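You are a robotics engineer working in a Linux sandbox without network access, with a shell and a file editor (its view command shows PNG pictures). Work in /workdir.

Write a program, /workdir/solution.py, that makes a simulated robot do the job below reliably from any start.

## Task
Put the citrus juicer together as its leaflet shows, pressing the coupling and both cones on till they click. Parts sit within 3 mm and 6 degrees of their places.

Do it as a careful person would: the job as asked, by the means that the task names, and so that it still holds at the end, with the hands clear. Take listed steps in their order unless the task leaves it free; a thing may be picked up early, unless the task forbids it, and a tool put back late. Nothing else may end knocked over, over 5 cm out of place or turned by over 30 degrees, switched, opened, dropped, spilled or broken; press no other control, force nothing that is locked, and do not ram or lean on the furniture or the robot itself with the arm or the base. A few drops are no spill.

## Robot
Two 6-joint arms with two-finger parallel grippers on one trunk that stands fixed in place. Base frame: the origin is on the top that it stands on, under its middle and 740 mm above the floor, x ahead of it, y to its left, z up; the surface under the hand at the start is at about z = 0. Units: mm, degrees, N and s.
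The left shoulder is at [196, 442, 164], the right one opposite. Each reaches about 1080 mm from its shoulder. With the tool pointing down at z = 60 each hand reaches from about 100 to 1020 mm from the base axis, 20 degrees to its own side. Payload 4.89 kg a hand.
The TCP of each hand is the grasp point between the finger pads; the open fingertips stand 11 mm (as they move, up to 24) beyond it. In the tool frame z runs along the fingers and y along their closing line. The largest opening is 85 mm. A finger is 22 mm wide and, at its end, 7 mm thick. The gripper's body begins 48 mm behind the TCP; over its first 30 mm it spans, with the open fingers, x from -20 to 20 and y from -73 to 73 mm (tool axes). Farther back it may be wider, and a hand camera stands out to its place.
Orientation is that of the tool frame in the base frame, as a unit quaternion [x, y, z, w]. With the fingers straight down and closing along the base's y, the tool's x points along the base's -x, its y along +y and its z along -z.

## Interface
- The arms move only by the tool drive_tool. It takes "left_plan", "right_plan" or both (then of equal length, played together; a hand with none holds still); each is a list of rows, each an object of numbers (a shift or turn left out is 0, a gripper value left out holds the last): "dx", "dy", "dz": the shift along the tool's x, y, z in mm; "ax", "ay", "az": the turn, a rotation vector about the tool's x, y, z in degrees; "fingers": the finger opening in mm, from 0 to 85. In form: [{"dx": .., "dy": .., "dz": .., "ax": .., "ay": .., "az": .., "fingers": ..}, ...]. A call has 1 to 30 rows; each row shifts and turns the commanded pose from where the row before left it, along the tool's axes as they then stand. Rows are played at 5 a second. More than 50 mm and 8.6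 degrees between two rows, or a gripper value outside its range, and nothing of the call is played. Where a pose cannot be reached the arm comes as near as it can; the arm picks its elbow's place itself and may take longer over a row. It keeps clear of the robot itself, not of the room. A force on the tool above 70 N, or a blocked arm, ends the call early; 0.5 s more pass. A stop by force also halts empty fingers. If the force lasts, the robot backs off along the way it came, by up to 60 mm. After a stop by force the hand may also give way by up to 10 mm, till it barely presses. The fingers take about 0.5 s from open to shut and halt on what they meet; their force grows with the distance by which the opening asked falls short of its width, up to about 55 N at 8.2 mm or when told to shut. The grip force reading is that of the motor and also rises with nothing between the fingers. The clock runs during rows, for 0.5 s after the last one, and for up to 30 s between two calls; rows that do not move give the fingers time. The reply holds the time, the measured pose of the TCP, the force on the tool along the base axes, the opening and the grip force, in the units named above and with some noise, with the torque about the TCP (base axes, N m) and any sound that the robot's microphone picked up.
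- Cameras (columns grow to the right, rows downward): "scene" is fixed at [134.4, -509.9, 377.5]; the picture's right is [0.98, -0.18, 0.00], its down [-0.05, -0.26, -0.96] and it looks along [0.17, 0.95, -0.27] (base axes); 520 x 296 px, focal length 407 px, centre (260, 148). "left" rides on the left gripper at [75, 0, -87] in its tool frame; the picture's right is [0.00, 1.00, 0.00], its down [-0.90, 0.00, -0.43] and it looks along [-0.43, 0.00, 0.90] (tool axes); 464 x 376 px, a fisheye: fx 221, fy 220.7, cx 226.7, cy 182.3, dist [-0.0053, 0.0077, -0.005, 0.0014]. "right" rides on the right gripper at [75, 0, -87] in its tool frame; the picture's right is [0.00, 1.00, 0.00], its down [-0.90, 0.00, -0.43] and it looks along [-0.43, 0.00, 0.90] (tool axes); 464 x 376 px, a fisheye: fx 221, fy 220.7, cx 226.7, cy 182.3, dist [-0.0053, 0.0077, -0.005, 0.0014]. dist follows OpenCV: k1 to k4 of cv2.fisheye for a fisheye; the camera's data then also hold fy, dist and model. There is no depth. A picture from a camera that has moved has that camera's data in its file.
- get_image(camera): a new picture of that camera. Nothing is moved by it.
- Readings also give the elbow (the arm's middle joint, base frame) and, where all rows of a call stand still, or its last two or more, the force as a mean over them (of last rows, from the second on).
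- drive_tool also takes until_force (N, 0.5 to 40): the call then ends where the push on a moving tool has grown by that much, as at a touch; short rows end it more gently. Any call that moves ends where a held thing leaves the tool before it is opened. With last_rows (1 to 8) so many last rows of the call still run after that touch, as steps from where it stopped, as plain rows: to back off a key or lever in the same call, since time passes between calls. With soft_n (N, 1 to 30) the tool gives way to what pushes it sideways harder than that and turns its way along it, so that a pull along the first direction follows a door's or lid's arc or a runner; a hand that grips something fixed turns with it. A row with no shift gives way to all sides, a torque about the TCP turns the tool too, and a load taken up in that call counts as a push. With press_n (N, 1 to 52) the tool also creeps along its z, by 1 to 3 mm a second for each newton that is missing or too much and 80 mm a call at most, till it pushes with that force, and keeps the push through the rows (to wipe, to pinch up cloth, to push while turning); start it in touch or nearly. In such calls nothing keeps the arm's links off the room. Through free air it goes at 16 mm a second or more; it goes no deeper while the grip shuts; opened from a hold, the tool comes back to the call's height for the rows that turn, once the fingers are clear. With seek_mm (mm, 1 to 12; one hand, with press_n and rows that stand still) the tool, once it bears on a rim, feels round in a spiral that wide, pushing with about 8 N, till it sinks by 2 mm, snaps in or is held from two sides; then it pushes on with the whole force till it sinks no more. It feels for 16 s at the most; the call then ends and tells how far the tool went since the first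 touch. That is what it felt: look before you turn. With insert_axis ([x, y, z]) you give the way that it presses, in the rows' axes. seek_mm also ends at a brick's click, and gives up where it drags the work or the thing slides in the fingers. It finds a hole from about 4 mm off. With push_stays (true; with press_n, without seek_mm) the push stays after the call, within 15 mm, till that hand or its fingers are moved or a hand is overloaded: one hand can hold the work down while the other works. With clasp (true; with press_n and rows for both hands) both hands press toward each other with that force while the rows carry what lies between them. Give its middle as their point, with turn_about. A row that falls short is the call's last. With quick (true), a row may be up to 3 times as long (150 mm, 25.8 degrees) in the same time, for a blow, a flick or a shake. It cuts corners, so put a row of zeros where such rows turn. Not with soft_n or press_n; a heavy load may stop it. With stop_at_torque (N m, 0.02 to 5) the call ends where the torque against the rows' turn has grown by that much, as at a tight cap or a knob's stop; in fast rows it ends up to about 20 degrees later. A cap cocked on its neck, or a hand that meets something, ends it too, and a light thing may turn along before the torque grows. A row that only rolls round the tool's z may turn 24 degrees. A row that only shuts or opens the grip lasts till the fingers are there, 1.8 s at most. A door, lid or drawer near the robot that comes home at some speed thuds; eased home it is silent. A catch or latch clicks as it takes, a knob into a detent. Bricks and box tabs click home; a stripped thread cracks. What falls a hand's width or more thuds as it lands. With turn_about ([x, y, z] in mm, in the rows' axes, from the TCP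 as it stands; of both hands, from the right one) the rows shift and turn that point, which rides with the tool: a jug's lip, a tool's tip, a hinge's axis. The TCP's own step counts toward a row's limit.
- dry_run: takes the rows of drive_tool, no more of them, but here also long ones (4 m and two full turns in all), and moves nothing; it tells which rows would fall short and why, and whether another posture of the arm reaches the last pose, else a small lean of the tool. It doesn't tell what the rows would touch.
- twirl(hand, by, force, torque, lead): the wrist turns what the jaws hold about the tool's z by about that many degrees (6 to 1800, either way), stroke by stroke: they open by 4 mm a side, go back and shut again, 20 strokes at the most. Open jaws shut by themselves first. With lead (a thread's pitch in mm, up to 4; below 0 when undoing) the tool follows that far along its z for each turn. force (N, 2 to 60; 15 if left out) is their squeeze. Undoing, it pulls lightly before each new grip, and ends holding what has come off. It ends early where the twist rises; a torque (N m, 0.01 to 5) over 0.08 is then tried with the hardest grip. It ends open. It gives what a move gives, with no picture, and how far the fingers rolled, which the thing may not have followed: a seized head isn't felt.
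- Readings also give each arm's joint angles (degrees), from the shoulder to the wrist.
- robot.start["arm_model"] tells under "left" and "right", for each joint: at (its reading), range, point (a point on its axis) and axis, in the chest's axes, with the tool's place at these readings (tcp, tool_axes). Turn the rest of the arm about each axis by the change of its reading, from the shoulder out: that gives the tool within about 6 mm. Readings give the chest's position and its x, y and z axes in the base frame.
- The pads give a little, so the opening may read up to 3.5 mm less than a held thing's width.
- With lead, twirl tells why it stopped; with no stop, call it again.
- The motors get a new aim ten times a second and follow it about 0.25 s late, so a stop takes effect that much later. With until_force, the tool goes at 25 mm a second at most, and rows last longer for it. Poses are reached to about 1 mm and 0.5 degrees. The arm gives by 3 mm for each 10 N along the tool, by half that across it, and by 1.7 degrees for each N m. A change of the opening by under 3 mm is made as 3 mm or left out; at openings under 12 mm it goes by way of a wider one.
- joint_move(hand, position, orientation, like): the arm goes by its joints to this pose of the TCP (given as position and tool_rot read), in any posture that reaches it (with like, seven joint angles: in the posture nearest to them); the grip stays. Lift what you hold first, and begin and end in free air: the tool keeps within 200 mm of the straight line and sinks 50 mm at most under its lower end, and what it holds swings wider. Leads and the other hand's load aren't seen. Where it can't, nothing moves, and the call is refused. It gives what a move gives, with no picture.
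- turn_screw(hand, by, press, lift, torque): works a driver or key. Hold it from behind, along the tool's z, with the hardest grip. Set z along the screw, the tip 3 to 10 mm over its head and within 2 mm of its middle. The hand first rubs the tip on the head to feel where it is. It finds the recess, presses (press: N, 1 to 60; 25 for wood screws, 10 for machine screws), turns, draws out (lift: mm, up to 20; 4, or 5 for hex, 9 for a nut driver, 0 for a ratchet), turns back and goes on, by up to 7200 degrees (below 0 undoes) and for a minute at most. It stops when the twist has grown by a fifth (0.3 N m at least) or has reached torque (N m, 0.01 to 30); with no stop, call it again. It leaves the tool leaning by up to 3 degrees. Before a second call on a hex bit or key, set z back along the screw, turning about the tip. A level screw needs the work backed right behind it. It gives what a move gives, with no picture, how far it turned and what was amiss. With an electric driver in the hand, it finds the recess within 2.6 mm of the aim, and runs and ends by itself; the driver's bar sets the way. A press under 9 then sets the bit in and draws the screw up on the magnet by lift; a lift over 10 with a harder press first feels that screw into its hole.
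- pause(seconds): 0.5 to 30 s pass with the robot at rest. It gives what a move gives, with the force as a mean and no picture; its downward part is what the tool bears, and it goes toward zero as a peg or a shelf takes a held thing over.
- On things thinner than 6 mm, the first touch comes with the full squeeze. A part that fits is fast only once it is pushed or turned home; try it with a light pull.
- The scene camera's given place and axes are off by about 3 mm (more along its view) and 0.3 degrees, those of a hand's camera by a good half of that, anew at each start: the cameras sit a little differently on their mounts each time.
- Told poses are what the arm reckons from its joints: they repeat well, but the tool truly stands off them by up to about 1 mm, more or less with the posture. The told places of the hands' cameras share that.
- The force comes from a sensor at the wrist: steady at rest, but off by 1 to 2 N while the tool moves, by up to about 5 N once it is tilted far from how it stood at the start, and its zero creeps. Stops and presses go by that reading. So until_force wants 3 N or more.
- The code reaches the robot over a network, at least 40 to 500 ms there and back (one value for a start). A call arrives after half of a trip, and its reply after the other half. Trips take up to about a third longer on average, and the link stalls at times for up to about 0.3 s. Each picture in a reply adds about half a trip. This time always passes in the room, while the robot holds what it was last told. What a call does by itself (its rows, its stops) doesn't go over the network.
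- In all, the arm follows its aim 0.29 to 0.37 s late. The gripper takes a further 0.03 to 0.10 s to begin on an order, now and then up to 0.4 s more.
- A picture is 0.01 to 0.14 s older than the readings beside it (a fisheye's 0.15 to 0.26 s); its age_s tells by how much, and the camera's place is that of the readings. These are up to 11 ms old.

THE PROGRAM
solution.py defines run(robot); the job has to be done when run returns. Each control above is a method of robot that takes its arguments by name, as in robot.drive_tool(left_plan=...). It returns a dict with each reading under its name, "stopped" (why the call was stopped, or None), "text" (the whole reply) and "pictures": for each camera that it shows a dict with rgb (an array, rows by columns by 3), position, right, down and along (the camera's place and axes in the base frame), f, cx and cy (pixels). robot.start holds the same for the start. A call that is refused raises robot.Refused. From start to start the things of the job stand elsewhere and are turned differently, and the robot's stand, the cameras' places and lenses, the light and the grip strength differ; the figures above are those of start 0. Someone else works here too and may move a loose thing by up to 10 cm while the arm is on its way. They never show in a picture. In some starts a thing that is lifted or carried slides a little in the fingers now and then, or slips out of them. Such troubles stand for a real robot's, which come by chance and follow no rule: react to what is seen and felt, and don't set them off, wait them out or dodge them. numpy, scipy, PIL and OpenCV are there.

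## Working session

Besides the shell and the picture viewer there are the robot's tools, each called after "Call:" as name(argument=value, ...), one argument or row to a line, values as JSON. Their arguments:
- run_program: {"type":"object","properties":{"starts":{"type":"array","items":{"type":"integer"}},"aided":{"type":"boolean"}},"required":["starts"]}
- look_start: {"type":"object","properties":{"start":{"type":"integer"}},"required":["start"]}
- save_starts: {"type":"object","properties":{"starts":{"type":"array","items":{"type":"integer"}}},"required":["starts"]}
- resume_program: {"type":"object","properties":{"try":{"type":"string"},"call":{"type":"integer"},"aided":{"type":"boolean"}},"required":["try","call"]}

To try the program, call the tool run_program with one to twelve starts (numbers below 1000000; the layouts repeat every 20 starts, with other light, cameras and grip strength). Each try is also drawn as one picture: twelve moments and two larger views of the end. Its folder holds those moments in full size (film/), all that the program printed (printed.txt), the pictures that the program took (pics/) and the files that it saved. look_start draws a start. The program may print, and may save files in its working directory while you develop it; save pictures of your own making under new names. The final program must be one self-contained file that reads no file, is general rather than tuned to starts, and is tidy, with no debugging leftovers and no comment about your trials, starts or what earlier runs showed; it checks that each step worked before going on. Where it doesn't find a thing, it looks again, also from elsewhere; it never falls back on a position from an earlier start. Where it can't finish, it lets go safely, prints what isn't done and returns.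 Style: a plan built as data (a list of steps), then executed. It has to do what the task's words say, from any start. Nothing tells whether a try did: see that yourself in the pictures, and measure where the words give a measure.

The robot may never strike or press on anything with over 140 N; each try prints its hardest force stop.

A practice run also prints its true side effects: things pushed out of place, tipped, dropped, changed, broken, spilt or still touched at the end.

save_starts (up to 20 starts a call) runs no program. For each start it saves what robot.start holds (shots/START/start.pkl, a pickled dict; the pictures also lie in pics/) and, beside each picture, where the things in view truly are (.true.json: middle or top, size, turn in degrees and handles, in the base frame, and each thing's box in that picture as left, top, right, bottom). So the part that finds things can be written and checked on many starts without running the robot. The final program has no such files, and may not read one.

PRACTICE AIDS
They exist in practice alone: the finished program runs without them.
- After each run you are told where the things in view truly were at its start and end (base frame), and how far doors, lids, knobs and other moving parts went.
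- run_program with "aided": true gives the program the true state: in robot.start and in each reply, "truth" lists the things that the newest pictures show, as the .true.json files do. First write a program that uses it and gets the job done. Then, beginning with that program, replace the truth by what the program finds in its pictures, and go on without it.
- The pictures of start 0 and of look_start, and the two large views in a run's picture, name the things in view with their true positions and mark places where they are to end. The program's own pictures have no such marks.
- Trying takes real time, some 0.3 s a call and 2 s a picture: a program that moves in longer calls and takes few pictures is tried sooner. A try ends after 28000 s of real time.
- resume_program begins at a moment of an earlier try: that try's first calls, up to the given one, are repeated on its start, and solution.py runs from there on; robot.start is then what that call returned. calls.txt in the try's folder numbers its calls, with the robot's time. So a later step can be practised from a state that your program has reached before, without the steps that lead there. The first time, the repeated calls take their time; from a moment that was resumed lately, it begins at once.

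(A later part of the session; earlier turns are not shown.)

```bash
cd /workdir && cat dev/job.py
```

```text
class Held(NamedTuple):
    hand: str
    part: Part
    grasp: Grasps


class Job(Eyes):
    def __init__(self, robot):
        super().__init__(robot)
        self.lost, self.corrections = set(), []
        self.clicks_before = 0

    def approach(self, part):
        """Brings a hand over the part until the plan and what the camera sees there agree."""
        for _ in range(6):
            if part in KEYS:
                self.orient(KEYS[part][0])
            self.orient(part)
            carry, planned = self.choose(part), self.where[part]
            tool = compose(planned, carry.grasp.tools)
            self.spread(carry.hand, carry.grasp.opening)
            self.reach(carry.hand, raised(tool, 45, 45), [tool])
            self.locate(carry.hand, part)
            still_fits = self.worth(carry.hand, part, self.where[part], carry.grasp.only(None))[0] > -np.inf
            if still_fits and part in self.oriented and max(apart(planned, self.where[part])) < 10:
                return carry
        raise Trouble(f"the {part.name} keeps moving")

    def pick(self, part):
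        hand, grasp, goal, to_seat = self.approach(part)
        self.line(hand, raised(compose(self.where[part], grasp.tools), 45))
        if not self.track(part, self.look(hand)):
            raise Trouble(f"the {part.name} has moved")
        pose = self.where[part]
        tool = compose(pose, grasp.tools)
        self.line(hand, raised(tool, 36))
        self.feel(hand, tool, 4)
        miss = (self.pose(hand)[0] - tool[0]) @ tool[1]
        if np.linalg.norm(miss) < 3:
            self.grip(hand, 0)
        if abs(self.gap(hand) - grasp.width) > 3.5:
            self.grip(hand, grasp.opening)
            self.shift(hand, 80, 20)
            self.forget_turn(part)
            if is_perched(part, pose):
                self.lost.add(part)
                self.give_up(hand, tool)
            self.locate(hand, part)
            if part is SPINDLE and apart(pose, self.where[part])[0] < 3:
                self.search(part, pose[0])
            raise Trouble(f"the fingers didn't get hold of the {part.name}")
        grasp = grasp._replace(tools=compose(grasp.tools, (miss * [1, 0, 1], np.eye(3))))
        balls = balls_of(part)
        self.loads[hand] = np.column_stack([(balls[:, :3] - grasp.tools[0]) @ grasp.tools[1], balls[:, 3]])
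        self.held = Held(hand, part, grasp)
        del self.room.posts[part]
        self.shift(hand, 32, 8)
        self.shift(hand, 78, 26)
        self.check_hold()
        return goal, to_seat

    def holds(self):
        return self.gap(self.held.hand) > self.held.grasp.width - 4

    def check_hold(self):
        if not self.holds():
            raise Trouble(f"the {self.held.part.name} slipped out of the fingers")

    def let_go(self, pose):
        hand, part, grasp = self.held
        self.grip(hand, grasp.width + 8)
        self.loads[hand], self.held = (), None
        toppled = is_toppled(part, self.where[part])
        self.note(part, pose)
        self.clues.pop(part, None)
        if toppled:
            self.lost.add(part)
            self.line(hand, raised(self.aims[hand], 0, 55), 6)
        self.shift(hand, 45, 12)

    def set_down(self, rest):
        hand, part, grasp = self.held
        tool = compose(rest, grasp.tools)
        self.reach(hand, raised(tool, 110), [tool])
        self.line(hand, raised(tool, 25), 25)
        self.feel(hand, raised(tool, -4), 2)
        self.check_hold()
        self.let_go(rest)

    def put_back(self):
        """Empties the hand: sets its part down on a free place, or notes where it fell."""
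        hand, part, grasp = self.held
        self.grip(hand, 0)
        pose = compose(self.pose(hand), inverse(grasp.tools))
        if not self.holds():
            self.loads[hand], self.held = (), None
            self.where[part] = pose
            self.lost.add(part)
            self.grip(hand, grasp.width + 8)
            return self.shift(hand, 50, 12)
        if self.room.from_things(pose[0][None, None], 0)[0] < 0:
            self.shift(hand, 90, 10)
        rests = [rest for spot in self.spots(part, self.where[part][0])[:60] for rest in self.resting_poses(part, spot)]
        if part is COUPLING:
            rests += [standing(*middle_of(part, rest)[:2], yaw_of(rest)) for rest in rests]
        if part is SPINDLE:
            holder = self.where[HOLDER]
            rests = [standing(*holder[0][:2], yaw_of(holder) + yaw, HOLDER_FLOOR) for yaw in range(0, 360, 60)] + rests
        for rest in rests:
            if self.worth(hand, part, rest, grasp.only(None))[0] > -np.inf:
                return self.set_down(rest)
        raise Trouble(f"there is no place to put the {part.name} down")

    def retrieve(self, part):
        """Finds a part that has fallen: in the seat or the holder under it, or else on the bench."""
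        fell = self.where[part][0]
        self.forget_turn(part)
        if part.lies:
            self.may_lie.add(part)
        if part is SPINDLE and math.dist(fell[:2], self.where[HOLDER][0][:2]) < 5:
            self.take_note(HOLDER, self.where[HOLDER])
        elif part is SPINDLE and math.dist(fell[:2], self.where[BASE][0][:2]) < 5:
            self.note(part, standing(*self.where[BASE][0][:2], yaw_of(self.where[part]), part.seat))
        else:
            self.search(part, fell)

    def push(self, hand, limit, zero, depth):
        """Presses down in short steps, giving way to the side, until something clicks or the force reaches the limit."""
        clicks, lowest = self.clicks, self.pose(hand)[0][2] - depth
        for _ in range(int(limit / 3 + depth)):
            force = self.force(hand) - zero
            if self.clicks > clicks or force[2] > limit or self.pose(hand)[0][2] < lowest:
                break
            position, axes = self.aims[hand]
            if self.follow(hand, [(position + np.append(0.1 * force[:2], -min(limit / 4, 1.5)), axes)]):
                break
        self.follow(hand, straight(self.aims[hand], raised(self.pose(hand), 0.2), 5))

    def sink(self, tool, zero):
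        """Lowers the held part until it bears on something; returns how far it is short of its seat."""
        hand, part, _ = self.held
        for may_wiggle in (part is SPINDLE, False):
            if (short := self.lower(tool)) > 1.5:
                self.push(hand, min(part.bears, 10), zero, short + 1)
            short = self.pose(hand)[0][2] - tool[0][2]
            if not may_wiggle or short < part.entered:
                return short
            self.wiggle()

    def lower(self, tool):
        hand, part, _ = self.held
        position, axes = self.aims[hand]
        self.feel(hand, (np.append(position[:2], tool[0][2] - 4), axes), min(part.bears / 4, 2.5))
        self.check_hold()
        return self.pose(hand)[0][2] - tool[0][2]

    def wiggle(self):
        """Turns the spindle to and fro under a light push until its hexagon drops in."""
        hand, _, grasp = self.held
        start = self.pose(hand)
        spindle = compose(raised(start, -2), inverse(grasp.tools))
        for angle in (5, 10, 0, -5, -10, -16, -22, -28, -34, -20, -6, 8, 16, 22, 28, 34, 17, 0):
            pose = compose((spindle[0], rz(angle) @ spindle[1]), grasp.tools)
            if self.slack(hand, self.arms[hand].joints(*pose), self.gap(hand), skip=self.fitted)[0] > -3:
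                self.line(hand, pose)
            if self.pose(hand)[0][2] < start[0][2] - 1.2:
                break

    def slide(self, tool):
        """How far the held part has slid down in the fingers, felt by touching it down on the rim beside its seat."""
        hand, part, _ = self.held
        depth = part.entry - part.seat
        self.shift(hand, depth + 2, 5)
        self.line(hand, (self.aims[hand][0] + 4 * unit(tool[1][:, 1]), tool[1]))
        return max(self.lower(tool) - depth, 0)

    def tap_about(self, tool, zero):
        """Taps the held part down at places ever farther from the aim until it goes in."""
        hand, part, _ = self.held
        rim = self.pose(hand)[0][2]
        for count in range(part not in (RING, COVER), 45):
            level = self.pose(hand)[0][2]
            rim = level if level < rim - 12 else max(rim, level)
            above = max(rim, tool[0][2] + part.entry - part.seat) + 2
            spot = tool[0] + 0.5 * math.sqrt(count) * rz(137.5 * count)[:, 0]
            stops = [(self.aims[hand][0], above)] * 2 + [(spot, above)] * 2 + [(spot, rim + 0.5)] + [(spot, rim - 1.3)] * 2
            self.follow(hand, [(np.append(place[:2], height), tool[1]) for place, height in stops])
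            self.check_hold()
            if self.pose(hand)[0][2] < rim - 0.7 and self.sink(tool, zero) < part.entered:
                break
        return self.pose(hand)[0][2] - tool[0][2]

    def insert(self, seat):
        """Puts the held part into its seat."""
        hand, part, grasp = self.held
        host = self.stand_in(BASE)
        if not self.sight(host, [hand], seat[1] @ grasp.tools[1]):
            self.search(host, self.where[host][0])
        if np.linalg.norm((self.where[host][0] - seat[0])[:2]) > 10:
            raise Trouble("the juicer has moved")
        middle = self.where[host][0][:2]
        seat = np.append(middle + np.clip((self.where[BASE][0][:2] - middle) / 2, -0.6, 0.6), part.seat), seat[1]
        tool = compose(seat, grasp.tools)
        clear = max(done.seat + done.height for done in self.fitted) + 14 - part.seat
        self.reach(hand, raised(tool, max(clear, 70)), [tool])
        self.line(hand, raised(tool, clear), 25)
        self.settle(hand)
        self.check_hold()
        zero = self.force(hand)
        self.line(hand, raised(tool, clear - 2))
        self.feel(hand, raised(tool, part.entry - part.seat + 4), 4)
        short = self.sink(tool, zero)
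        if part in (RING, COVER) and short > 3:
            tool = raised(tool, self.slide(tool))
            short = self.pose(hand)[0][2] - tool[0][2]
        if short > part.entered:
            short = self.tap_about(tool, zero)
        if part.click_at and self.clicks == self.clicks_before and short < part.entered:
            self.push(hand, part.bears, zero, short + 6)
        if not -3.5 < short < (part.entered if part.click_at else min(part.entered, 7.5 if part in (SPINDLE, PITCHER) else 4)):
            self.line(hand, raised(self.pose(hand), clear + 20 - short), 10)
            raise Trouble(f"the {part.name} didn't go in")
        self.let_go((seat[0], compose(self.pose(hand), inverse(grasp.tools))[1] if part is SPINDLE else seat[1]))

    def press_home(self, part):
        """Presses on the part's top with the fingertips until it clicks."""
        gap, height = part.click_at
        hand, tool = self.best_tool(part, upright_grasps((0, 0, height), range(0, 360, 15), part.leans, gap, False))
        tool = compose(self.where[part], tool)
        self.spread(hand, gap)
        self.reach(hand, raised(tool, 45), [tool])
        self.settle(hand)
        zero, clicks = self.force(hand), self.clicks
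        self.line(hand, raised(tool, 18))
        self.feel(hand, raised(tool, -4), 2.5)
        self.push(hand, 55, zero, 12)
        self.grip(hand, gap + 10)
        self.shift(hand, 45)
        if self.clicks == clicks:
            raise Trouble(f"the {part.name} didn't click")

    def twist(self, part):
        """By how much a seated part has to be turned to agree with the part that sets its turn."""
        return wrap(yaw_of(self.where[KEYS[part][0]]) - yaw_of(self.where[part]))

    def straighten(self, part):
        """Turns a seated part toward its place, with its handle or tab between the open fingers."""
        def turns():
            angle = np.clip(self.twist(part), -25, 25)
            return [*np.linspace(0, angle + math.copysign(math.degrees(4.5 / radius), angle), 12), angle]

        radius, height, width = LEVERS[part]
        forks = upright_grasps((radius, 0, height), (0, 180), (0, 10, 20, 30, 40), width + 9, False)
        hand, fork = self.best_tool(part, forks, turns()[::11])
        self.spread(hand, forks.width)
        self.reach(hand, raised(compose(self.where[part], fork), 60), [compose(self.where[part], fork)])
        self.track(part, self.look(hand))
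        position, axes = self.where[part]
        arc = [compose((position, axes @ rz(angle)), fork) for angle in turns()]
        self.line(hand, raised(arc[0], 30))
        if not self.feel(hand, arc[0], 4) and not self.follow(hand, arc[1:], until_force=8):
            self.note(part, (position, axes @ rz(turns()[-1])))
        self.shift(hand, 60, 15)

    def check_seat(self, part):
        """Looks whether the part sits in the juicer; one that is a little off is set anew."""
        seat = self.where[part]
        view = self.sight(part)
        if view is None:
            self.lost.add(part)
        if view is None or not is_seated(part, self.where[part]):
            raise Trouble(f"the {part.name} isn't in its seat")
        distance, angle = apart(seat, self.where[part])
        if not part.click_at and max(distance - 3.5, angle - 5) > 1.5 * self.corrections.count(part):
            self.corrections.append(part)
            raise Trouble(f"the {part.name} sits askew")

    def persist(self, attempt, part=None):
        """Repeats an attempt till it reports success; after a mishap the hand is emptied and the part found again."""
        for _ in range(16):
            try:
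                if self.held:
                    self.put_back()
                if part in self.lost:
                    self.retrieve(part)
                    self.lost.remove(part)
                if attempt(part):
                    self.dead_ends = {hand: [] for hand in HANDS}
                    return
            except Trouble as trouble:
                print(f"Trying again: {trouble}.")
        raise Trouble("all tries have failed")

    def try_to_bring(self, part):
        if self.ahead(part).picks(part):
            return True
        self.set_down(self.pick(part)[0])
        return False

    def try_to_fit(self, part):
        def clicked():
            return part.click_at and self.clicks > self.clicks_before and is_seated(part, self.where[part])

        if not clicked():
            goal, to_seat = self.pick(part)
            if not to_seat:
                self.set_down(goal)
                return False
            self.clicks_before = self.clicks
            self.insert(goal)
        if part.click_at and not clicked():
            self.press_home(part)
        self.check_seat(part)
        return True

    def try_to_rise(self, _):
        for hand in HANDS:
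            if self.pose(hand)[0][2] < 260:
                self.travel(hand, raised(self.pose(hand), 260 - self.pose(hand)[0][2]))
        return True

    def gather(self):
        """Moves the parts that the growing juicer would cut off from the arms."""
        self.orient(BASE)
        for part in ORDER[ORDER.index(PITCHER):]:
            self.persist(self.try_to_bring, part)

    def fit(self, part):
        self.clicks_before = self.clicks
        self.persist(self.try_to_fit, part)
        self.fitted.append(part)
        if part is COUPLING:
            self.forget_turn(part)

    def align(self, part):
        """Measures how a seated part is turned and corrects it; where that fails, it says so and lets the job go on."""
        for attempt in range(10):
            try:
                self.orient_anew(part)
                if abs(self.twist(part)) > 3 and attempt == 0:
                    self.orient_anew(KEYS[part][0])
                if abs(self.twist(part)) < 3 + 0.2 * attempt:
                    return
                self.straighten(part)
            except Trouble as trouble:
                print(f"Trying again: {trouble}.")
        print(f"Not done: the {part.name} is still turned by {abs(self.twist(part)):.0f} degrees.")

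    def stand_clear(self):
        self.persist(self.try_to_rise)


PLAN = [
    ("find the parts", Job.survey),
    ("bring the parts within reach", Job.gather),
    ("press the drive coupling onto the motor base", Job.fit, COUPLING),
    ("put the drive spindle into the coupling", Job.fit, SPINDLE),
    ("set the juice pitcher on the base", Job.fit, PITCHER),
    ("turn the pitcher's handle to its side of the base", Job.align, PITCHER),
    ("hang the pulp basket into the pitcher", Job.fit, BASKET),
    ("see that the handle has stayed there", Job.align, PITCHER),
    ("lay the pulp control ring into the basket", Job.fit, RING),
    ("turn the ring's tab toward the handle", Job.align, RING),
    ("press the lime cone onto the spindle", Job.fit, LIME),
    ("press the lemon cone onto the lime cone", Job.fit, LEMON),
    ("check the handle once more", Job.align, PITCHER),
    ("check the tab once more", Job.align, RING),
    ("put the dust cover on", Job.fit, COVER),
]


def run(robot):
    job = Job(robot)
    left = list(PLAN)
    try:
        while left:
            _, step, *arguments = left[0]
            step(job, *arguments)
            left.pop(0)
    except (Trouble, robot.Refused) as trouble:
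        print(f"Stopped: {trouble}.")
    try:
        job.stand_clear()
    except (Trouble, robot.Refused) as trouble:
        print(f"The hands aren't clear: {trouble}.")
    for words, *_ in left:
        print(f"Not done: {words}.")
```

```bash
cd /workdir && cat dev/eyes.py dev/plan.py
```

```text
STATIONS = (("right", -280), ("right", -100), *(("left", y) for y in (80, 250, 420, 590, 760, 880)))


def body_of(part, pose):
    return placed(pose, np.vstack([body for body, _ in LOOKS[part].outlines]))


def refine(part, views, pose, shift, swing):
    """The part's pose on its level that fits the views best, and its match."""
    spans = np.column_stack([shift * pose[1][:2], np.zeros((2, 3))])
    if part is HOLDER or is_lying(pose):
        spans = np.vstack([spans, [0, 0, 0, *(swing * pose[1][2])]])
    return fit(views, LOOKS[part].outlines, pose, spans, part.height / 2 * UP)


def refine_freely(part, views, pose, random):
    """The same at any height and slant, found in ever smaller random steps and at first on blurred views."""
    swing = 57 / max(part.radius, part.height / 2)
    for size in np.geomspace(10, 0.4, 14):
        steps = random.normal(0, size, (500, 6)) * [1, 1, 1, swing, swing, 0]
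        steps[0] = 0
        shown = [view.blurred if size > 2.5 else view for view in views]
        pose, score = best_step(shown, LOOKS[part].outlines, pose, steps, LOOKS[part].spot[2] * UP)
    axis = pose[1][:, 2]
    return (pose[0], rz(heading_of(axis)) @ ry(math.degrees(math.acos(np.clip(axis[2], -1, 1)))) @ rz(180)), score


def guesses(part, x, y, level, may_lie):
    upright = {HOLDER: (0, 60, 120), SPINDLE: ()}.get(part, (0,))
    fallen = range(0, 180 if part is COUPLING else 360, 60) if may_lie and not level else ()
    return [*(standing(x, y, yaw, level) for yaw in upright), *(lying(part, x, y, yaw) for yaw in fallen)]


class Eyes(Planner):
    def __init__(self, robot):
        super().__init__(robot)
        self.held = None
        self.latest, self.mounts = {}, {}
        self.clues = {}
        self.oriented = set()
        self.may_lie = {COUPLING, SPINDLE}

    def calibrate(self, hand, picture, tool):
        """Finds where the camera truly sits on the gripper from how the open fingers show in its picture."""
        told = (picture["position"] - tool[0]) @ tool[1]
        pads, score = fit([View(picture, tool, told)], PADS, tool, np.eye(3, 6) * 7)
        self.mounts[hand] = told - (score > 0.45) * (pads[0] - tool[0]) @ tool[1]

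    def viewfinder(self, hand):
        """The hand's latest view, less what its fingers and its load hide."""
        view = View(*self.latest[hand], self.mounts[hand])
        for body in finger_bodies(self.gap(hand)):
            view.hide(placed(view.tool, body))
        if self.held and self.held.hand == hand and self.held.part is not PITCHER:
            pose = compose(view.tool, inverse(self.held.grasp.tools))
            view.hide(1.06 * (body_of(self.held.part, pose) - pose[0]) + pose[0])
        return view

    def look(self, hand):
        self.settle(hand)
        self.latest[hand] = self.listen(self.robot.get_image(camera=hand))["pictures"][hand], self.pose(hand)
        if hand not in self.mounts:
            self.calibrate(hand, *self.latest[hand])
        view = self.viewfinder(hand)
        centres, radii = joined([*self.shape(hand)[:5], *self.shape(self.other(hand)), (MAST[None, :, :3], MAST[:, 3])])
        view.hide_balls(centres[0], radii)
        return view

    def vantages(self, hand, points, toward, distances, axes, count=3000):
        """Tool poses from which the hand's camera sees the points from about that side, each with a price."""
        middle, ways = points.mean(axis=0), unit(toward + self.random.normal(0, 0.3, (count, 3)))
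        distance = self.random.uniform(*distances, count)
        if axes is None:
            spin, lean = self.random.uniform((0, -45), (360, 45), (count, 2)).T
            axes = turn(spin[:, None] * UP) @ turn(lean[:, None] * [0, 1, 0]) @ DOWN
        axes = np.broadcast_to(axes, (count, 3, 3))
        tools = middle + distance[:, None] * ways - axes @ self.mounts[hand], axes
        view = self.viewfinder(hand)
        in_view = placed(view.tool, (points[::len(points) // 24 + 1] - tools[0][:, None]) @ axes)
        aside = np.linalg.norm(view.project(in_view.mean(axis=1)) - view.centre, axis=-1)
        shown = view.sees(in_view).mean(axis=-1)
        joints = self.arms[hand].joints(*tools)
        prices = (30 * (1 - shown) + aside / 60 + distance / 25 + np.degrees(np.arccos(np.minimum(ways @ toward, 1))) / 4
                  + np.abs(joints - self.joints(hand)) @ [1, 1, 1, 0.5, 0.5, 0.3] / 50)
        fair = np.flatnonzero((shown > 0.6) & np.isfinite(prices) & self.open_to(hand, joints))
        sightlines = middle + np.linspace(25, 150, 12)[:, None] * ways[fair, None]
        clear, height = self.margins(hand, joints[fair], self.gap(hand), self.loads[hand], partner=False)
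        open_view = self.room.from_things(sightlines, 0, self.room.things_at(middle)) > 0
        fair = fair[(clear > 8) & (height > HEADROOM - 20) & open_view]
        return [(prices[i], hand, pick_out(tools, i)) for i in fair]

    def inspect(self, points, toward, distances, hands=HANDS, axes=None):
        """A view of the points from about that side, or None where no hand gets there."""
        options = [option for hand in hands if hand in self.mounts for option in self.vantages(hand, points, unit(toward), distances, axes)]
        for _, hand, tool in sorted(options, key=lambda option: option[0])[:4]:
            if self.travel(hand, tool):
                return self.look(hand)
        return None

    def survey(self):
        """Looks along the bench for the wall, the leaflet and the parts."""
        for hand in HANDS:
            self.line(hand, (np.maximum(self.pose(hand)[0], [-np.inf, -np.inf, 340]), DOWN), fingers=85)
        self.room.wall = max(self.room.wall, self.pose("left")[0][1] + 130)
        views = []
        for hand, y in STATIONS:
            station = np.array([370.0, y, 330]), ry(12) @ DOWN
            if self.slack(hand, self.arms[hand].joints(*station), 85, partner=False)[0] >= 0 and self.travel(hand, station):
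                views.append(self.look(hand))
                edge, score = bench_edge(views)
                self.room.wall = edge + 10 if score > 0.3 else max(self.room.wall, y + 330)
        front, middle, score = leaflet_place(views, self.room.wall - 10)
        if score < 0.5:
            raise Trouble("the leaflet isn't to be seen")
        self.room.leaflet, self.room.right_end = (front, middle), self.room.wall - 960
        for part in [part for part in LOOKS if part is not SPINDLE and not self.find(part, views)]:
            self.search(part, np.array([350, middle, 0]))

    def take_note(self, part, pose):
        """Notes a measured pose; what stands in or on the part goes with it."""
        if part in self.fitted and part in self.where and np.linalg.norm(pose[0] - self.where[part][0]) > 6:
            for other in self.fitted:
                if other is not part:
                    self.note(other, (np.append(pose[0][:2], other.seat), self.where[other][1]))
                self.forget_turn(other)
        self.note(part, pose)
        if part is HOLDER:
            self.note(SPINDLE, raised(pose, HOLDER_FLOOR))

    def forget_turn(self, part):
        self.oriented.discard(part)
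        self.clues.pop(part, None)

    def track(self, part, view):
        """Measures the part near its noted place; tells whether it is there."""
        shown = self.stand_in(part)
        pose, score = refine(shown, [view], self.where[shown], 8, 12)
        if score > LOOKS[shown].enough:
            if unit(view.camera[0] - raised(pose, shown.height)[0])[2] > 0.6:
                self.take_note(shown, pose)
            if shown is not part:
                view.hide(body_of(shown, pose))
            self.weigh(part, [view], np.append(pose[0][:2], self.where[part][0][2]))
        return score > LOOKS[shown].enough

    def witnesses(self, part, place, views):
        """The nearest views that would show the part at the place, if it could be there at all."""
        others = self.fitted if part in self.fitted else (part, SPINDLE)
        margin, steep = (6, 0.7) if part is SPINDLE else (-4, 0)

        def shows(view):
            sightline = np.vstack([place, np.linspace(place + LOOKS[part].spot[2] * UP, view.camera[0], 40)])[None]
            return (view.sees(place[None])[0] and unit(view.camera[0] - place)[2] > steep
                    and min(self.room.from_things(sightline, margin, others), self.room.from_fixtures(sightline, margin)) > 0)

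        if any(math.dist(foot[:2], place[:2]) < 110 for foot in (UP, *(arm.root for arm in self.arms.values()))):
            return []
        return sorted(filter(shows, views), key=lambda view: math.dist(view.camera[0], place))[:3]

    def find(self, part, views):
        """Seeks the part all over the views; tells whether it was found."""
        level = part.seat if part in self.fitted else 0.0
        xs, ys = np.arange(40, 625, CELL), np.arange(self.room.wall - 945, self.room.wall - 20, CELL)
        leads = [(strength, place, near) for strength, place in sightings(views, LOOKS[part].spot, xs, ys, level)
                 if (near := self.witnesses(part, place, views))]
        found = []
        for strength, place, near in leads[:5]:
            fits = [refine(part, near, guess, 8, 35) for guess in guesses(part, *place[:2], level, part in self.may_lie)]
            found += [(score + 0.2 * strength, pose, near) for pose, score in fits if score > LOOKS[part].enough]
        if found:
            _, pose, near = max(found, key=lambda entry: entry[0])
            self.forget_turn(part)
            self.take_note(part, pose)
            self.weigh(part, near, pose[0])
        return bool(found)

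    def search(self, part, near):
        """Looks for a part that has gone astray, from near where it was lost outward."""
        places = box((230, 430), np.arange(self.room.wall - 150, self.room.right_end + 50, -170), [0])
        may_perch = near[2] > 50 and part not in (*self.fitted, SPINDLE) and math.dist(near[:2], self.where[BASE][0][:2]) < 130
        if may_perch and self.find_perched(part):
            return
        for place in [near * [1, 1, 0], *sorted(places, key=lambda place: np.linalg.norm(place - near))]:
            view = self.inspect(place + circle(80, 0), UP, (250, 340))
            if view and self.find(part, [view]) and (not self.needs_examining(part) or self.examine(part)):
                return
        raise Trouble(f"the {part.name} isn't to be seen")

    def look_round(self, points, distances):
        return [view for side in (0, 120, 240) if (view := self.inspect(points, UP + 0.45 * rz(side)[:, 0], distances))]

    def find_perched(self, part):
        """Seeks the part in and on the juicer; tells whether it was found."""
        x, y, _ = self.where[BASE][0]
        seat, span = standing(x, y, 0, part.seat), np.arange(-120, 120, CELL)
        self.room.posts[part] = [(x, y, BASE.radius + part.radius, part.entry + part.height + 25)]
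        views = self.look_round(seat[0] + circle(65, 15), (170, 240))
        if len(views) < 2:
            return False
        leads = [lead for rise in (0, 15, 30) for lead in sightings(views, LOOKS[part].spot, x + span, y + span, part.seat + rise)]
        poses = [standing(*place[:2], 0, place[2]) for place in seat[0] + circle(22, 20, 8)]
        for _, place in sorted(leads, key=lambda lead: -lead[0])[:2]:
            poses += [raised(guess, place[2]) for guess in guesses(part, *place[:2], 0, part in (COUPLING, LIME, LEMON))]
        fits = [refine_freely(part, views, pose, self.random) for pose in poses]
        fits = [(pose, score - 0.1) for pose, score in fits if is_perched(part, pose)]
        pose, score = max([refine(part, views, seat, 3, 0), *fits], key=lambda entry: entry[1])
        if score > LOOKS[part].enough:
            self.forget_turn(part)
            self.note(part, pose)
            self.weigh(part, views, pose[0])
        return score > LOOKS[part].enough

    def needs_examining(self, part):
        return part in self.may_lie - {COUPLING} and self.stand_in(part) is part and self.where[part][0][2] < 50

    def examine(self, part):
        """Looks at a fallen part from three sides to see how it has come to rest; tells whether it is there."""
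        views = self.look_round(middle_of(part, self.where[part]) + circle(30, 0), (140, 200))
        found = len(views) > 1 and self.find(part, views)
        if found and (is_lying(self.where[part]) or not LOOKS[part].marks):
            self.oriented.add(part)
        return found

    def stand_in(self, part):
        """What the part is measured by: the bright spindle hardly shows when it stands, and the basket hides what is below."""
        if part is SPINDLE and not is_lying(self.where[part]):
            return HOLDER if self.where[part][0][2] < HOLDER.height else BASE
        return BASKET if part in (BASE, PITCHER) and BASKET in self.fitted else part

    def sight(self, part, hands=HANDS, axes=None):
        """Measures the part from above its noted place; returns the view that showed it."""
        part = self.stand_in(part)
        for _ in range(3):
            view = self.inspect(body_of(part, self.where[part]), UP, (170, 290), hands, axes)
            if view and (self.track(part, view) or self.find(part, [view])):
                return view
        return None

    def locate(self, hand, part):
        """Measures the part from where the hand stands; where it isn't to be seen, it is sought."""
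        part = self.stand_in(part)
        view = self.look(hand)
        if not self.track(part, view) and not self.find(part, [view]):
            self.search(part, self.where[part][0])

    def weigh(self, part, views, position):
        """Adds what the views show of the part's turn to the earlier clues."""
        if not LOOKS[part].marks or is_lying(self.where[part]) or part is BASE and part in self.oriented:
            return
        slant = self.where[part][1] @ rz(-yaw_of(self.where[part]))
        news = sum(lettering(view, position) if part is BASE else bearings(view, LOOKS[part].marks, position, slant) for view in views)
        total, count = self.clues[part] = news + 0.7 * self.clues.get(part, 0)
        score = total / (count + 20)
        best = score.argmax()
        rivals = score[np.abs(wrap(YAWS - YAWS[best])) > (70 if part is BASE else 14)]
        sure = score[best] - rivals.max(initial=0) > 0.08 and count[best] > 30
        if sure or part not in self.oriented:
            before, at, after = score[[best - 1, best, (best + 1) % len(YAWS)]]
            self.note(part, (self.where[part][0], slant @ rz(YAWS[best] + (after - before) / (2 * at - before - after + 1e-6))))
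        if sure:
            self.oriented.add(part)

    def orient(self, part):
        """Looks at the part from more sides to see how it is turned; tells whether that is now sure."""
        if part not in self.oriented and self.needs_examining(part) and not self.examine(part):
            self.search(part, self.where[part][0])
        doubt = -0.02 * np.cos(np.radians(YAWS - yaw_of(self.where[part])))
        for attempt in range(7):
            if part in self.oriented:
                break
            if part is COUPLING:
                self.read_coupling(attempt)
            elif LOOKS[part].marks:
                total, count = self.clues.get(part, np.zeros((2, len(YAWS))))
                hope = (total - 0.15 * count) / (count + 20) - doubt
                pose = self.where[part][0], rz(YAWS[(hope + ndimage.uniform_filter1d(hope, 45, mode="wrap") / 10).argmax()])
                doubt += 0.1 * (np.abs(wrap(YAWS - yaw_of(pose))) < 30)
                view = self.inspect(placed(pose, LOOKS[part].marks[0][0]), pose[1] @ LOOKS[part].facing, (170, 280))
                if view and not self.track(part, view) and not self.sight(part):
                    self.search(self.stand_in(part), pose[0])
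        sure = part in self.oriented
        self.oriented.add(part)
        return sure

    def orient_anew(self, part):
        known = self.where[part][1]
        self.forget_turn(part)
        if not self.orient(part):
            self.note(part, (self.where[part][0], known))

    def read_coupling(self, attempt):
        """Looks into an end of the coupling to tell the hexagon socket from the round bore."""
        pose = self.where[COUPLING]
        if pose[1][2, 2] < -0.5 or is_lying(pose) and attempt % 2:
            pose = compose(pose, end_for_end(COUPLING))
        view = self.inspect(placed(pose, circle(12, 30)), pose[1][:, 2] + 0.6 * UP, (135, 210))
        if view is None:
            return
        seen, score = fit([view], LOOKS[COUPLING].outlines, pose, np.eye(2, 6) * 5)
        (socket, wide), (_, narrow) = (fit([view], hole, seen, np.eye(2, 6) * 1.5) for hole in (SOCKET, BORE))
        if score < 0.4:
            if not self.sight(COUPLING):
                self.search(COUPLING, pose[0])
        elif abs(wide - narrow) > 0.08:
            pose = pose if is_lying(pose) else (pose[0], pose[1] @ rz(socket_turn(view, socket)))
            self.note(COUPLING, pose if wide > narrow or COUPLING in self.fitted else compose(pose, end_for_end(COUPLING)))
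            self.oriented.add(COUPLING)


APPROACH = ((0, 0), (45, 0), (45, 45), (110, 0))
AMPLE = 15.0
SHOULDER_SWEEP = 220.0


class Carry(NamedTuple):
    hand: str
    grasp: Grasps
    goal: tuple
    to_seat: bool


class Planner(Body):
    def __init__(self, robot):
        super().__init__(robot)
        self.where = {}
        self.fitted = [BASE]

    def note(self, part, pose):
        self.where[part] = pose
        self.room.posts[part] = posts_of(part, pose)
        for hand, arm in self.arms.items() if part is BASE else ():
            near = min(math.dist(arm.root[:2], post[:2]) - post[2] for post in posts_of(PITCHER, pose)) < SHOULDER_SWEEP
            self.cutoffs[hand] = -arm.side * heading_of(pose[0] - arm.root) - 90 if near else -np.inf

    def ahead(self, part):
        """A planner for the time when it is the part's turn; what has yet to be fitted counts in both its places."""
        later = copy.copy(self)
        later.room, later.where = copy.copy(self.room), dict(self.where)
        later.room.posts, later.fitted = dict(self.room.posts), list(ORDER[:ORDER.index(part)])
        for earlier in later.fitted[len(self.fitted):]:
            later.note(earlier, raised(self.where[BASE], earlier.seat))
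            later.room.posts[earlier] += self.room.posts[earlier]
        return later

    def open_to(self, hand, joints, at_juicer=False):
        """Which postures are on this side of a juicer that stands in the shoulder's way, and unlike those that weren't reached."""
        allowed = joints[:, 0] > (self.cutoffs[hand] if at_juicer or SPINDLE in self.fitted else -np.inf)
        for dead_end in self.dead_ends[hand]:
            allowed &= np.abs(joints - dead_end).max(axis=1) > 15
        return allowed

    def room_for(self, hand, tools, gap, skip, skew=0.05):
        """The least clearance on the way down to each of the tool poses; the fingers have to close about level."""
        slack = np.where((np.abs(tools[1][:, 2, 1]) < skew) & (tools[1][:, 2, 2] < -0.45), AMPLE, -1.0)
        for rise, back in APPROACH:
            alive = np.flatnonzero(slack >= 0)
            joints = self.arms[hand].joints(*raised(pick_out(tools, alive), rise, back))
            slack[alive] = np.minimum(slack[alive], self.slack(hand, joints, gap, skip=skip, partner=False))
            slack[alive[~self.open_to(hand, joints, BASE in skip)]] = -1
        return np.where(slack >= 0, slack, -np.inf)

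    def detour(self, hand, tools):
        """A small price for turning the wrist far from how it stands."""
        return 1.5 * np.sqrt(np.abs(3 - (tools[1] * self.pose(hand)[1]).sum(axis=(-1, -2))))

    def worth(self, hand, part, pose, grasps):
        """How good each grasp is for taking the part from the pose or for leaving it there."""
        skip = {part, HOLDER} if part is SPINDLE and not is_lying(pose) else {part}
        tools = compose(pose, grasps.tools)
        if is_perched(part, pose):
            room = self.room_for(hand, tools, grasps.opening, {part, *self.fitted}, 0.5)
            return room + 4 * np.minimum(self.from_juicer(tools, grasps.opening), 3) - 20 * np.abs(tools[1][:, 2, 1]) - grasps.prices
        if is_seated(part, pose):
            skip |= set(self.fitted) - {RING}
        return self.room_for(hand, tools, grasps.opening, skip) - grasps.prices

    def from_juicer(self, tools, gap):
        """The hand's clearance from the rims and the hub of the juicer at each of the tool poses."""
        balls = hand_balls(gap)
        x, y, z = np.moveaxis(placed(tools, balls[:, :3]) - self.where[BASE][0], -1, 0)
        gaps = [from_corner(np.maximum(np.hypot(x, y) - outer, inner - np.hypot(x, y)), z - height)
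                for part in self.fitted for inner, outer, height in RELIEF[part]]
        return (np.min(gaps, axis=0) - balls[:, 3]).min(axis=-1)

    def best_tool(self, part, grasps, turns=(0,)):
        """The best hand and tool pose (in the part's frame) to work on a seated part while it makes the turns."""
        position, axes = self.where[part]
        worth = {hand: -grasps.prices - self.detour(hand, compose(self.where[part], grasps.tools))
                 - math.dist(self.pose(hand)[0], position) / 30 for hand in HANDS}
        for hand, angle in itertools.product(HANDS, turns):
            tools = compose((position, axes @ rz(angle)), grasps.tools)
            room = self.room_for(hand, tools, grasps.width, [part, *self.fitted])
            worth[hand] += (room + 4 * np.minimum(self.from_juicer(tools, grasps.width), 3)) / len(turns)
        hand = max(HANDS, key=lambda hand: worth[hand].max())
        if worth[hand].max() < -60:
            raise Trouble(f"no hand reaches the {part.name}")
        return hand, pick_out(grasps.tools, worth[hand].argmax())

    def seats(self, part):
        """The poses that the part may take in the juicer, those that turn it least first; for a toppled one, those that stand it up."""
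        if is_toppled(part, self.where[part]):
            return [tilted(part, *spot, yaw, tilt) for spot in self.spots(part, self.where[part][0])[:90:10]
                    for tilt in part.rights for yaw in range(0, 360, 30)]
        key, period = KEYS.get(part, (part, 15))
        yaws = yaw_of(self.where[key]) + np.arange(0, 360, period)
        yaws = sorted(yaws, key=lambda yaw: abs(wrap(yaw - yaw_of(self.where[part]) - 180 * is_lying(self.where[part]))))
        return [standing(*self.where[BASE][0][:2], yaw, part.seat) for yaw in yaws]

    def spots(self, part, near):
        """Free places on the bench, the roomy and near ones first."""
        spots = box(range(200, 540, 30), range(-330, 900, 30), [10])
        clear = np.minimum.reduce([self.room.from_things(spots[:, None], 0, {part}), self.room.from_fixtures(spots[:, None], 0),
                                   *(np.linalg.norm((spots - arm.root)[:, :2], axis=1) - 170 for arm in self.arms.values())])
        clear -= max(part.radius, part.height / 2)
        order = np.argsort(np.linalg.norm((spots - near)[:, :2], axis=1) - 5 * np.minimum(clear, 60))
        return spots[order[clear[order] > 12], :2]

    def resting_poses(self, part, spot):
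        lies = part in (COUPLING, SPINDLE) or is_toppled(part, self.where[part])
        return [lying(part, *spot, yaw) if lies else standing(*spot, yaw) for yaw in range(0, 360, 30)]

    def best_seats(self, hand, part, grasps):
        """For each grasp, the worth of its best seat, and that seat."""
        seats = self.seats(part)
        worth, best = np.full(len(grasps.prices), -np.inf), np.zeros(len(grasps.prices), int)
        for index, seat in enumerate(seats):
            price = 3 * index / len(seats)
            wanting = np.flatnonzero(worth < AMPLE - price)
            value = self.worth(hand, part, seat, grasps.only(wanting)) + grasps.prices[wanting] - price
            better = value > worth[wanting]
            worth[wanting[better]], best[wanting[better]] = value[better], index
        return worth, [seats[index] for index in best]

    def picks(self, part):
        """The hands and grasps that can take the part from where it is, with their worth."""
        pose = self.where[part]
        picks = [(hand, grasps, self.worth(hand, part, pose, grasps) - self.detour(hand, compose(pose, grasps.tools)))
                 for hand in HANDS for grasps in grasps_of(part, pose)]
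        return [(hand, grasps.only(worth > -np.inf), worth[worth > -np.inf]) for hand, grasps, worth in picks if worth.max() > -np.inf]

    def choose(self, part):
        """The next carry: to the part's seat, or else to a place from which a hand can take it there."""
        picks, options, toppled = self.picks(part), [], is_toppled(part, self.where[part])
        for hand, grasps, worth in picks:
            if grasps.seats and (toppled or part is ORDER[len(self.fitted)]):
                at_seat, seats = self.best_seats(hand, part, grasps)
                options += [(value, Carry(hand, grasps.only(i), seats[i], not toppled))
                            for i, value in enumerate(worth + at_seat) if value > -np.inf]
        if picks and not options:
            options = self.ahead(part).stagings(part, picks)
        if not options:
            raise Trouble(f"no hand reaches the {part.name}")
        return max(options, key=lambda option: option[0])[1]

    def stagings(self, part, picks):
        final = grasps_of(part, self.resting_poses(part, (0, 0))[0])[0]
        finals = {hand: final.only(np.isfinite(self.best_seats(hand, part, final)[0])) for hand in HANDS}
        options = []
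        for rank, spot in enumerate(self.spots(part, self.where[part][0])[:120:2]):
            for rest in self.resting_poses(part, spot):
                onward = max(self.worth(hand, part, rest, finals[hand]).max(initial=-np.inf) for hand in HANDS)
                for hand, grasps, worth in picks if onward > -np.inf else ():
                    values = worth + self.worth(hand, part, rest, grasps) + onward - rank
                    options += [(value, Carry(hand, grasps.only(i), rest, False)) for i, value in enumerate(values) if value > -np.inf]
            if options and rank >= 3:
                break
        return options
```

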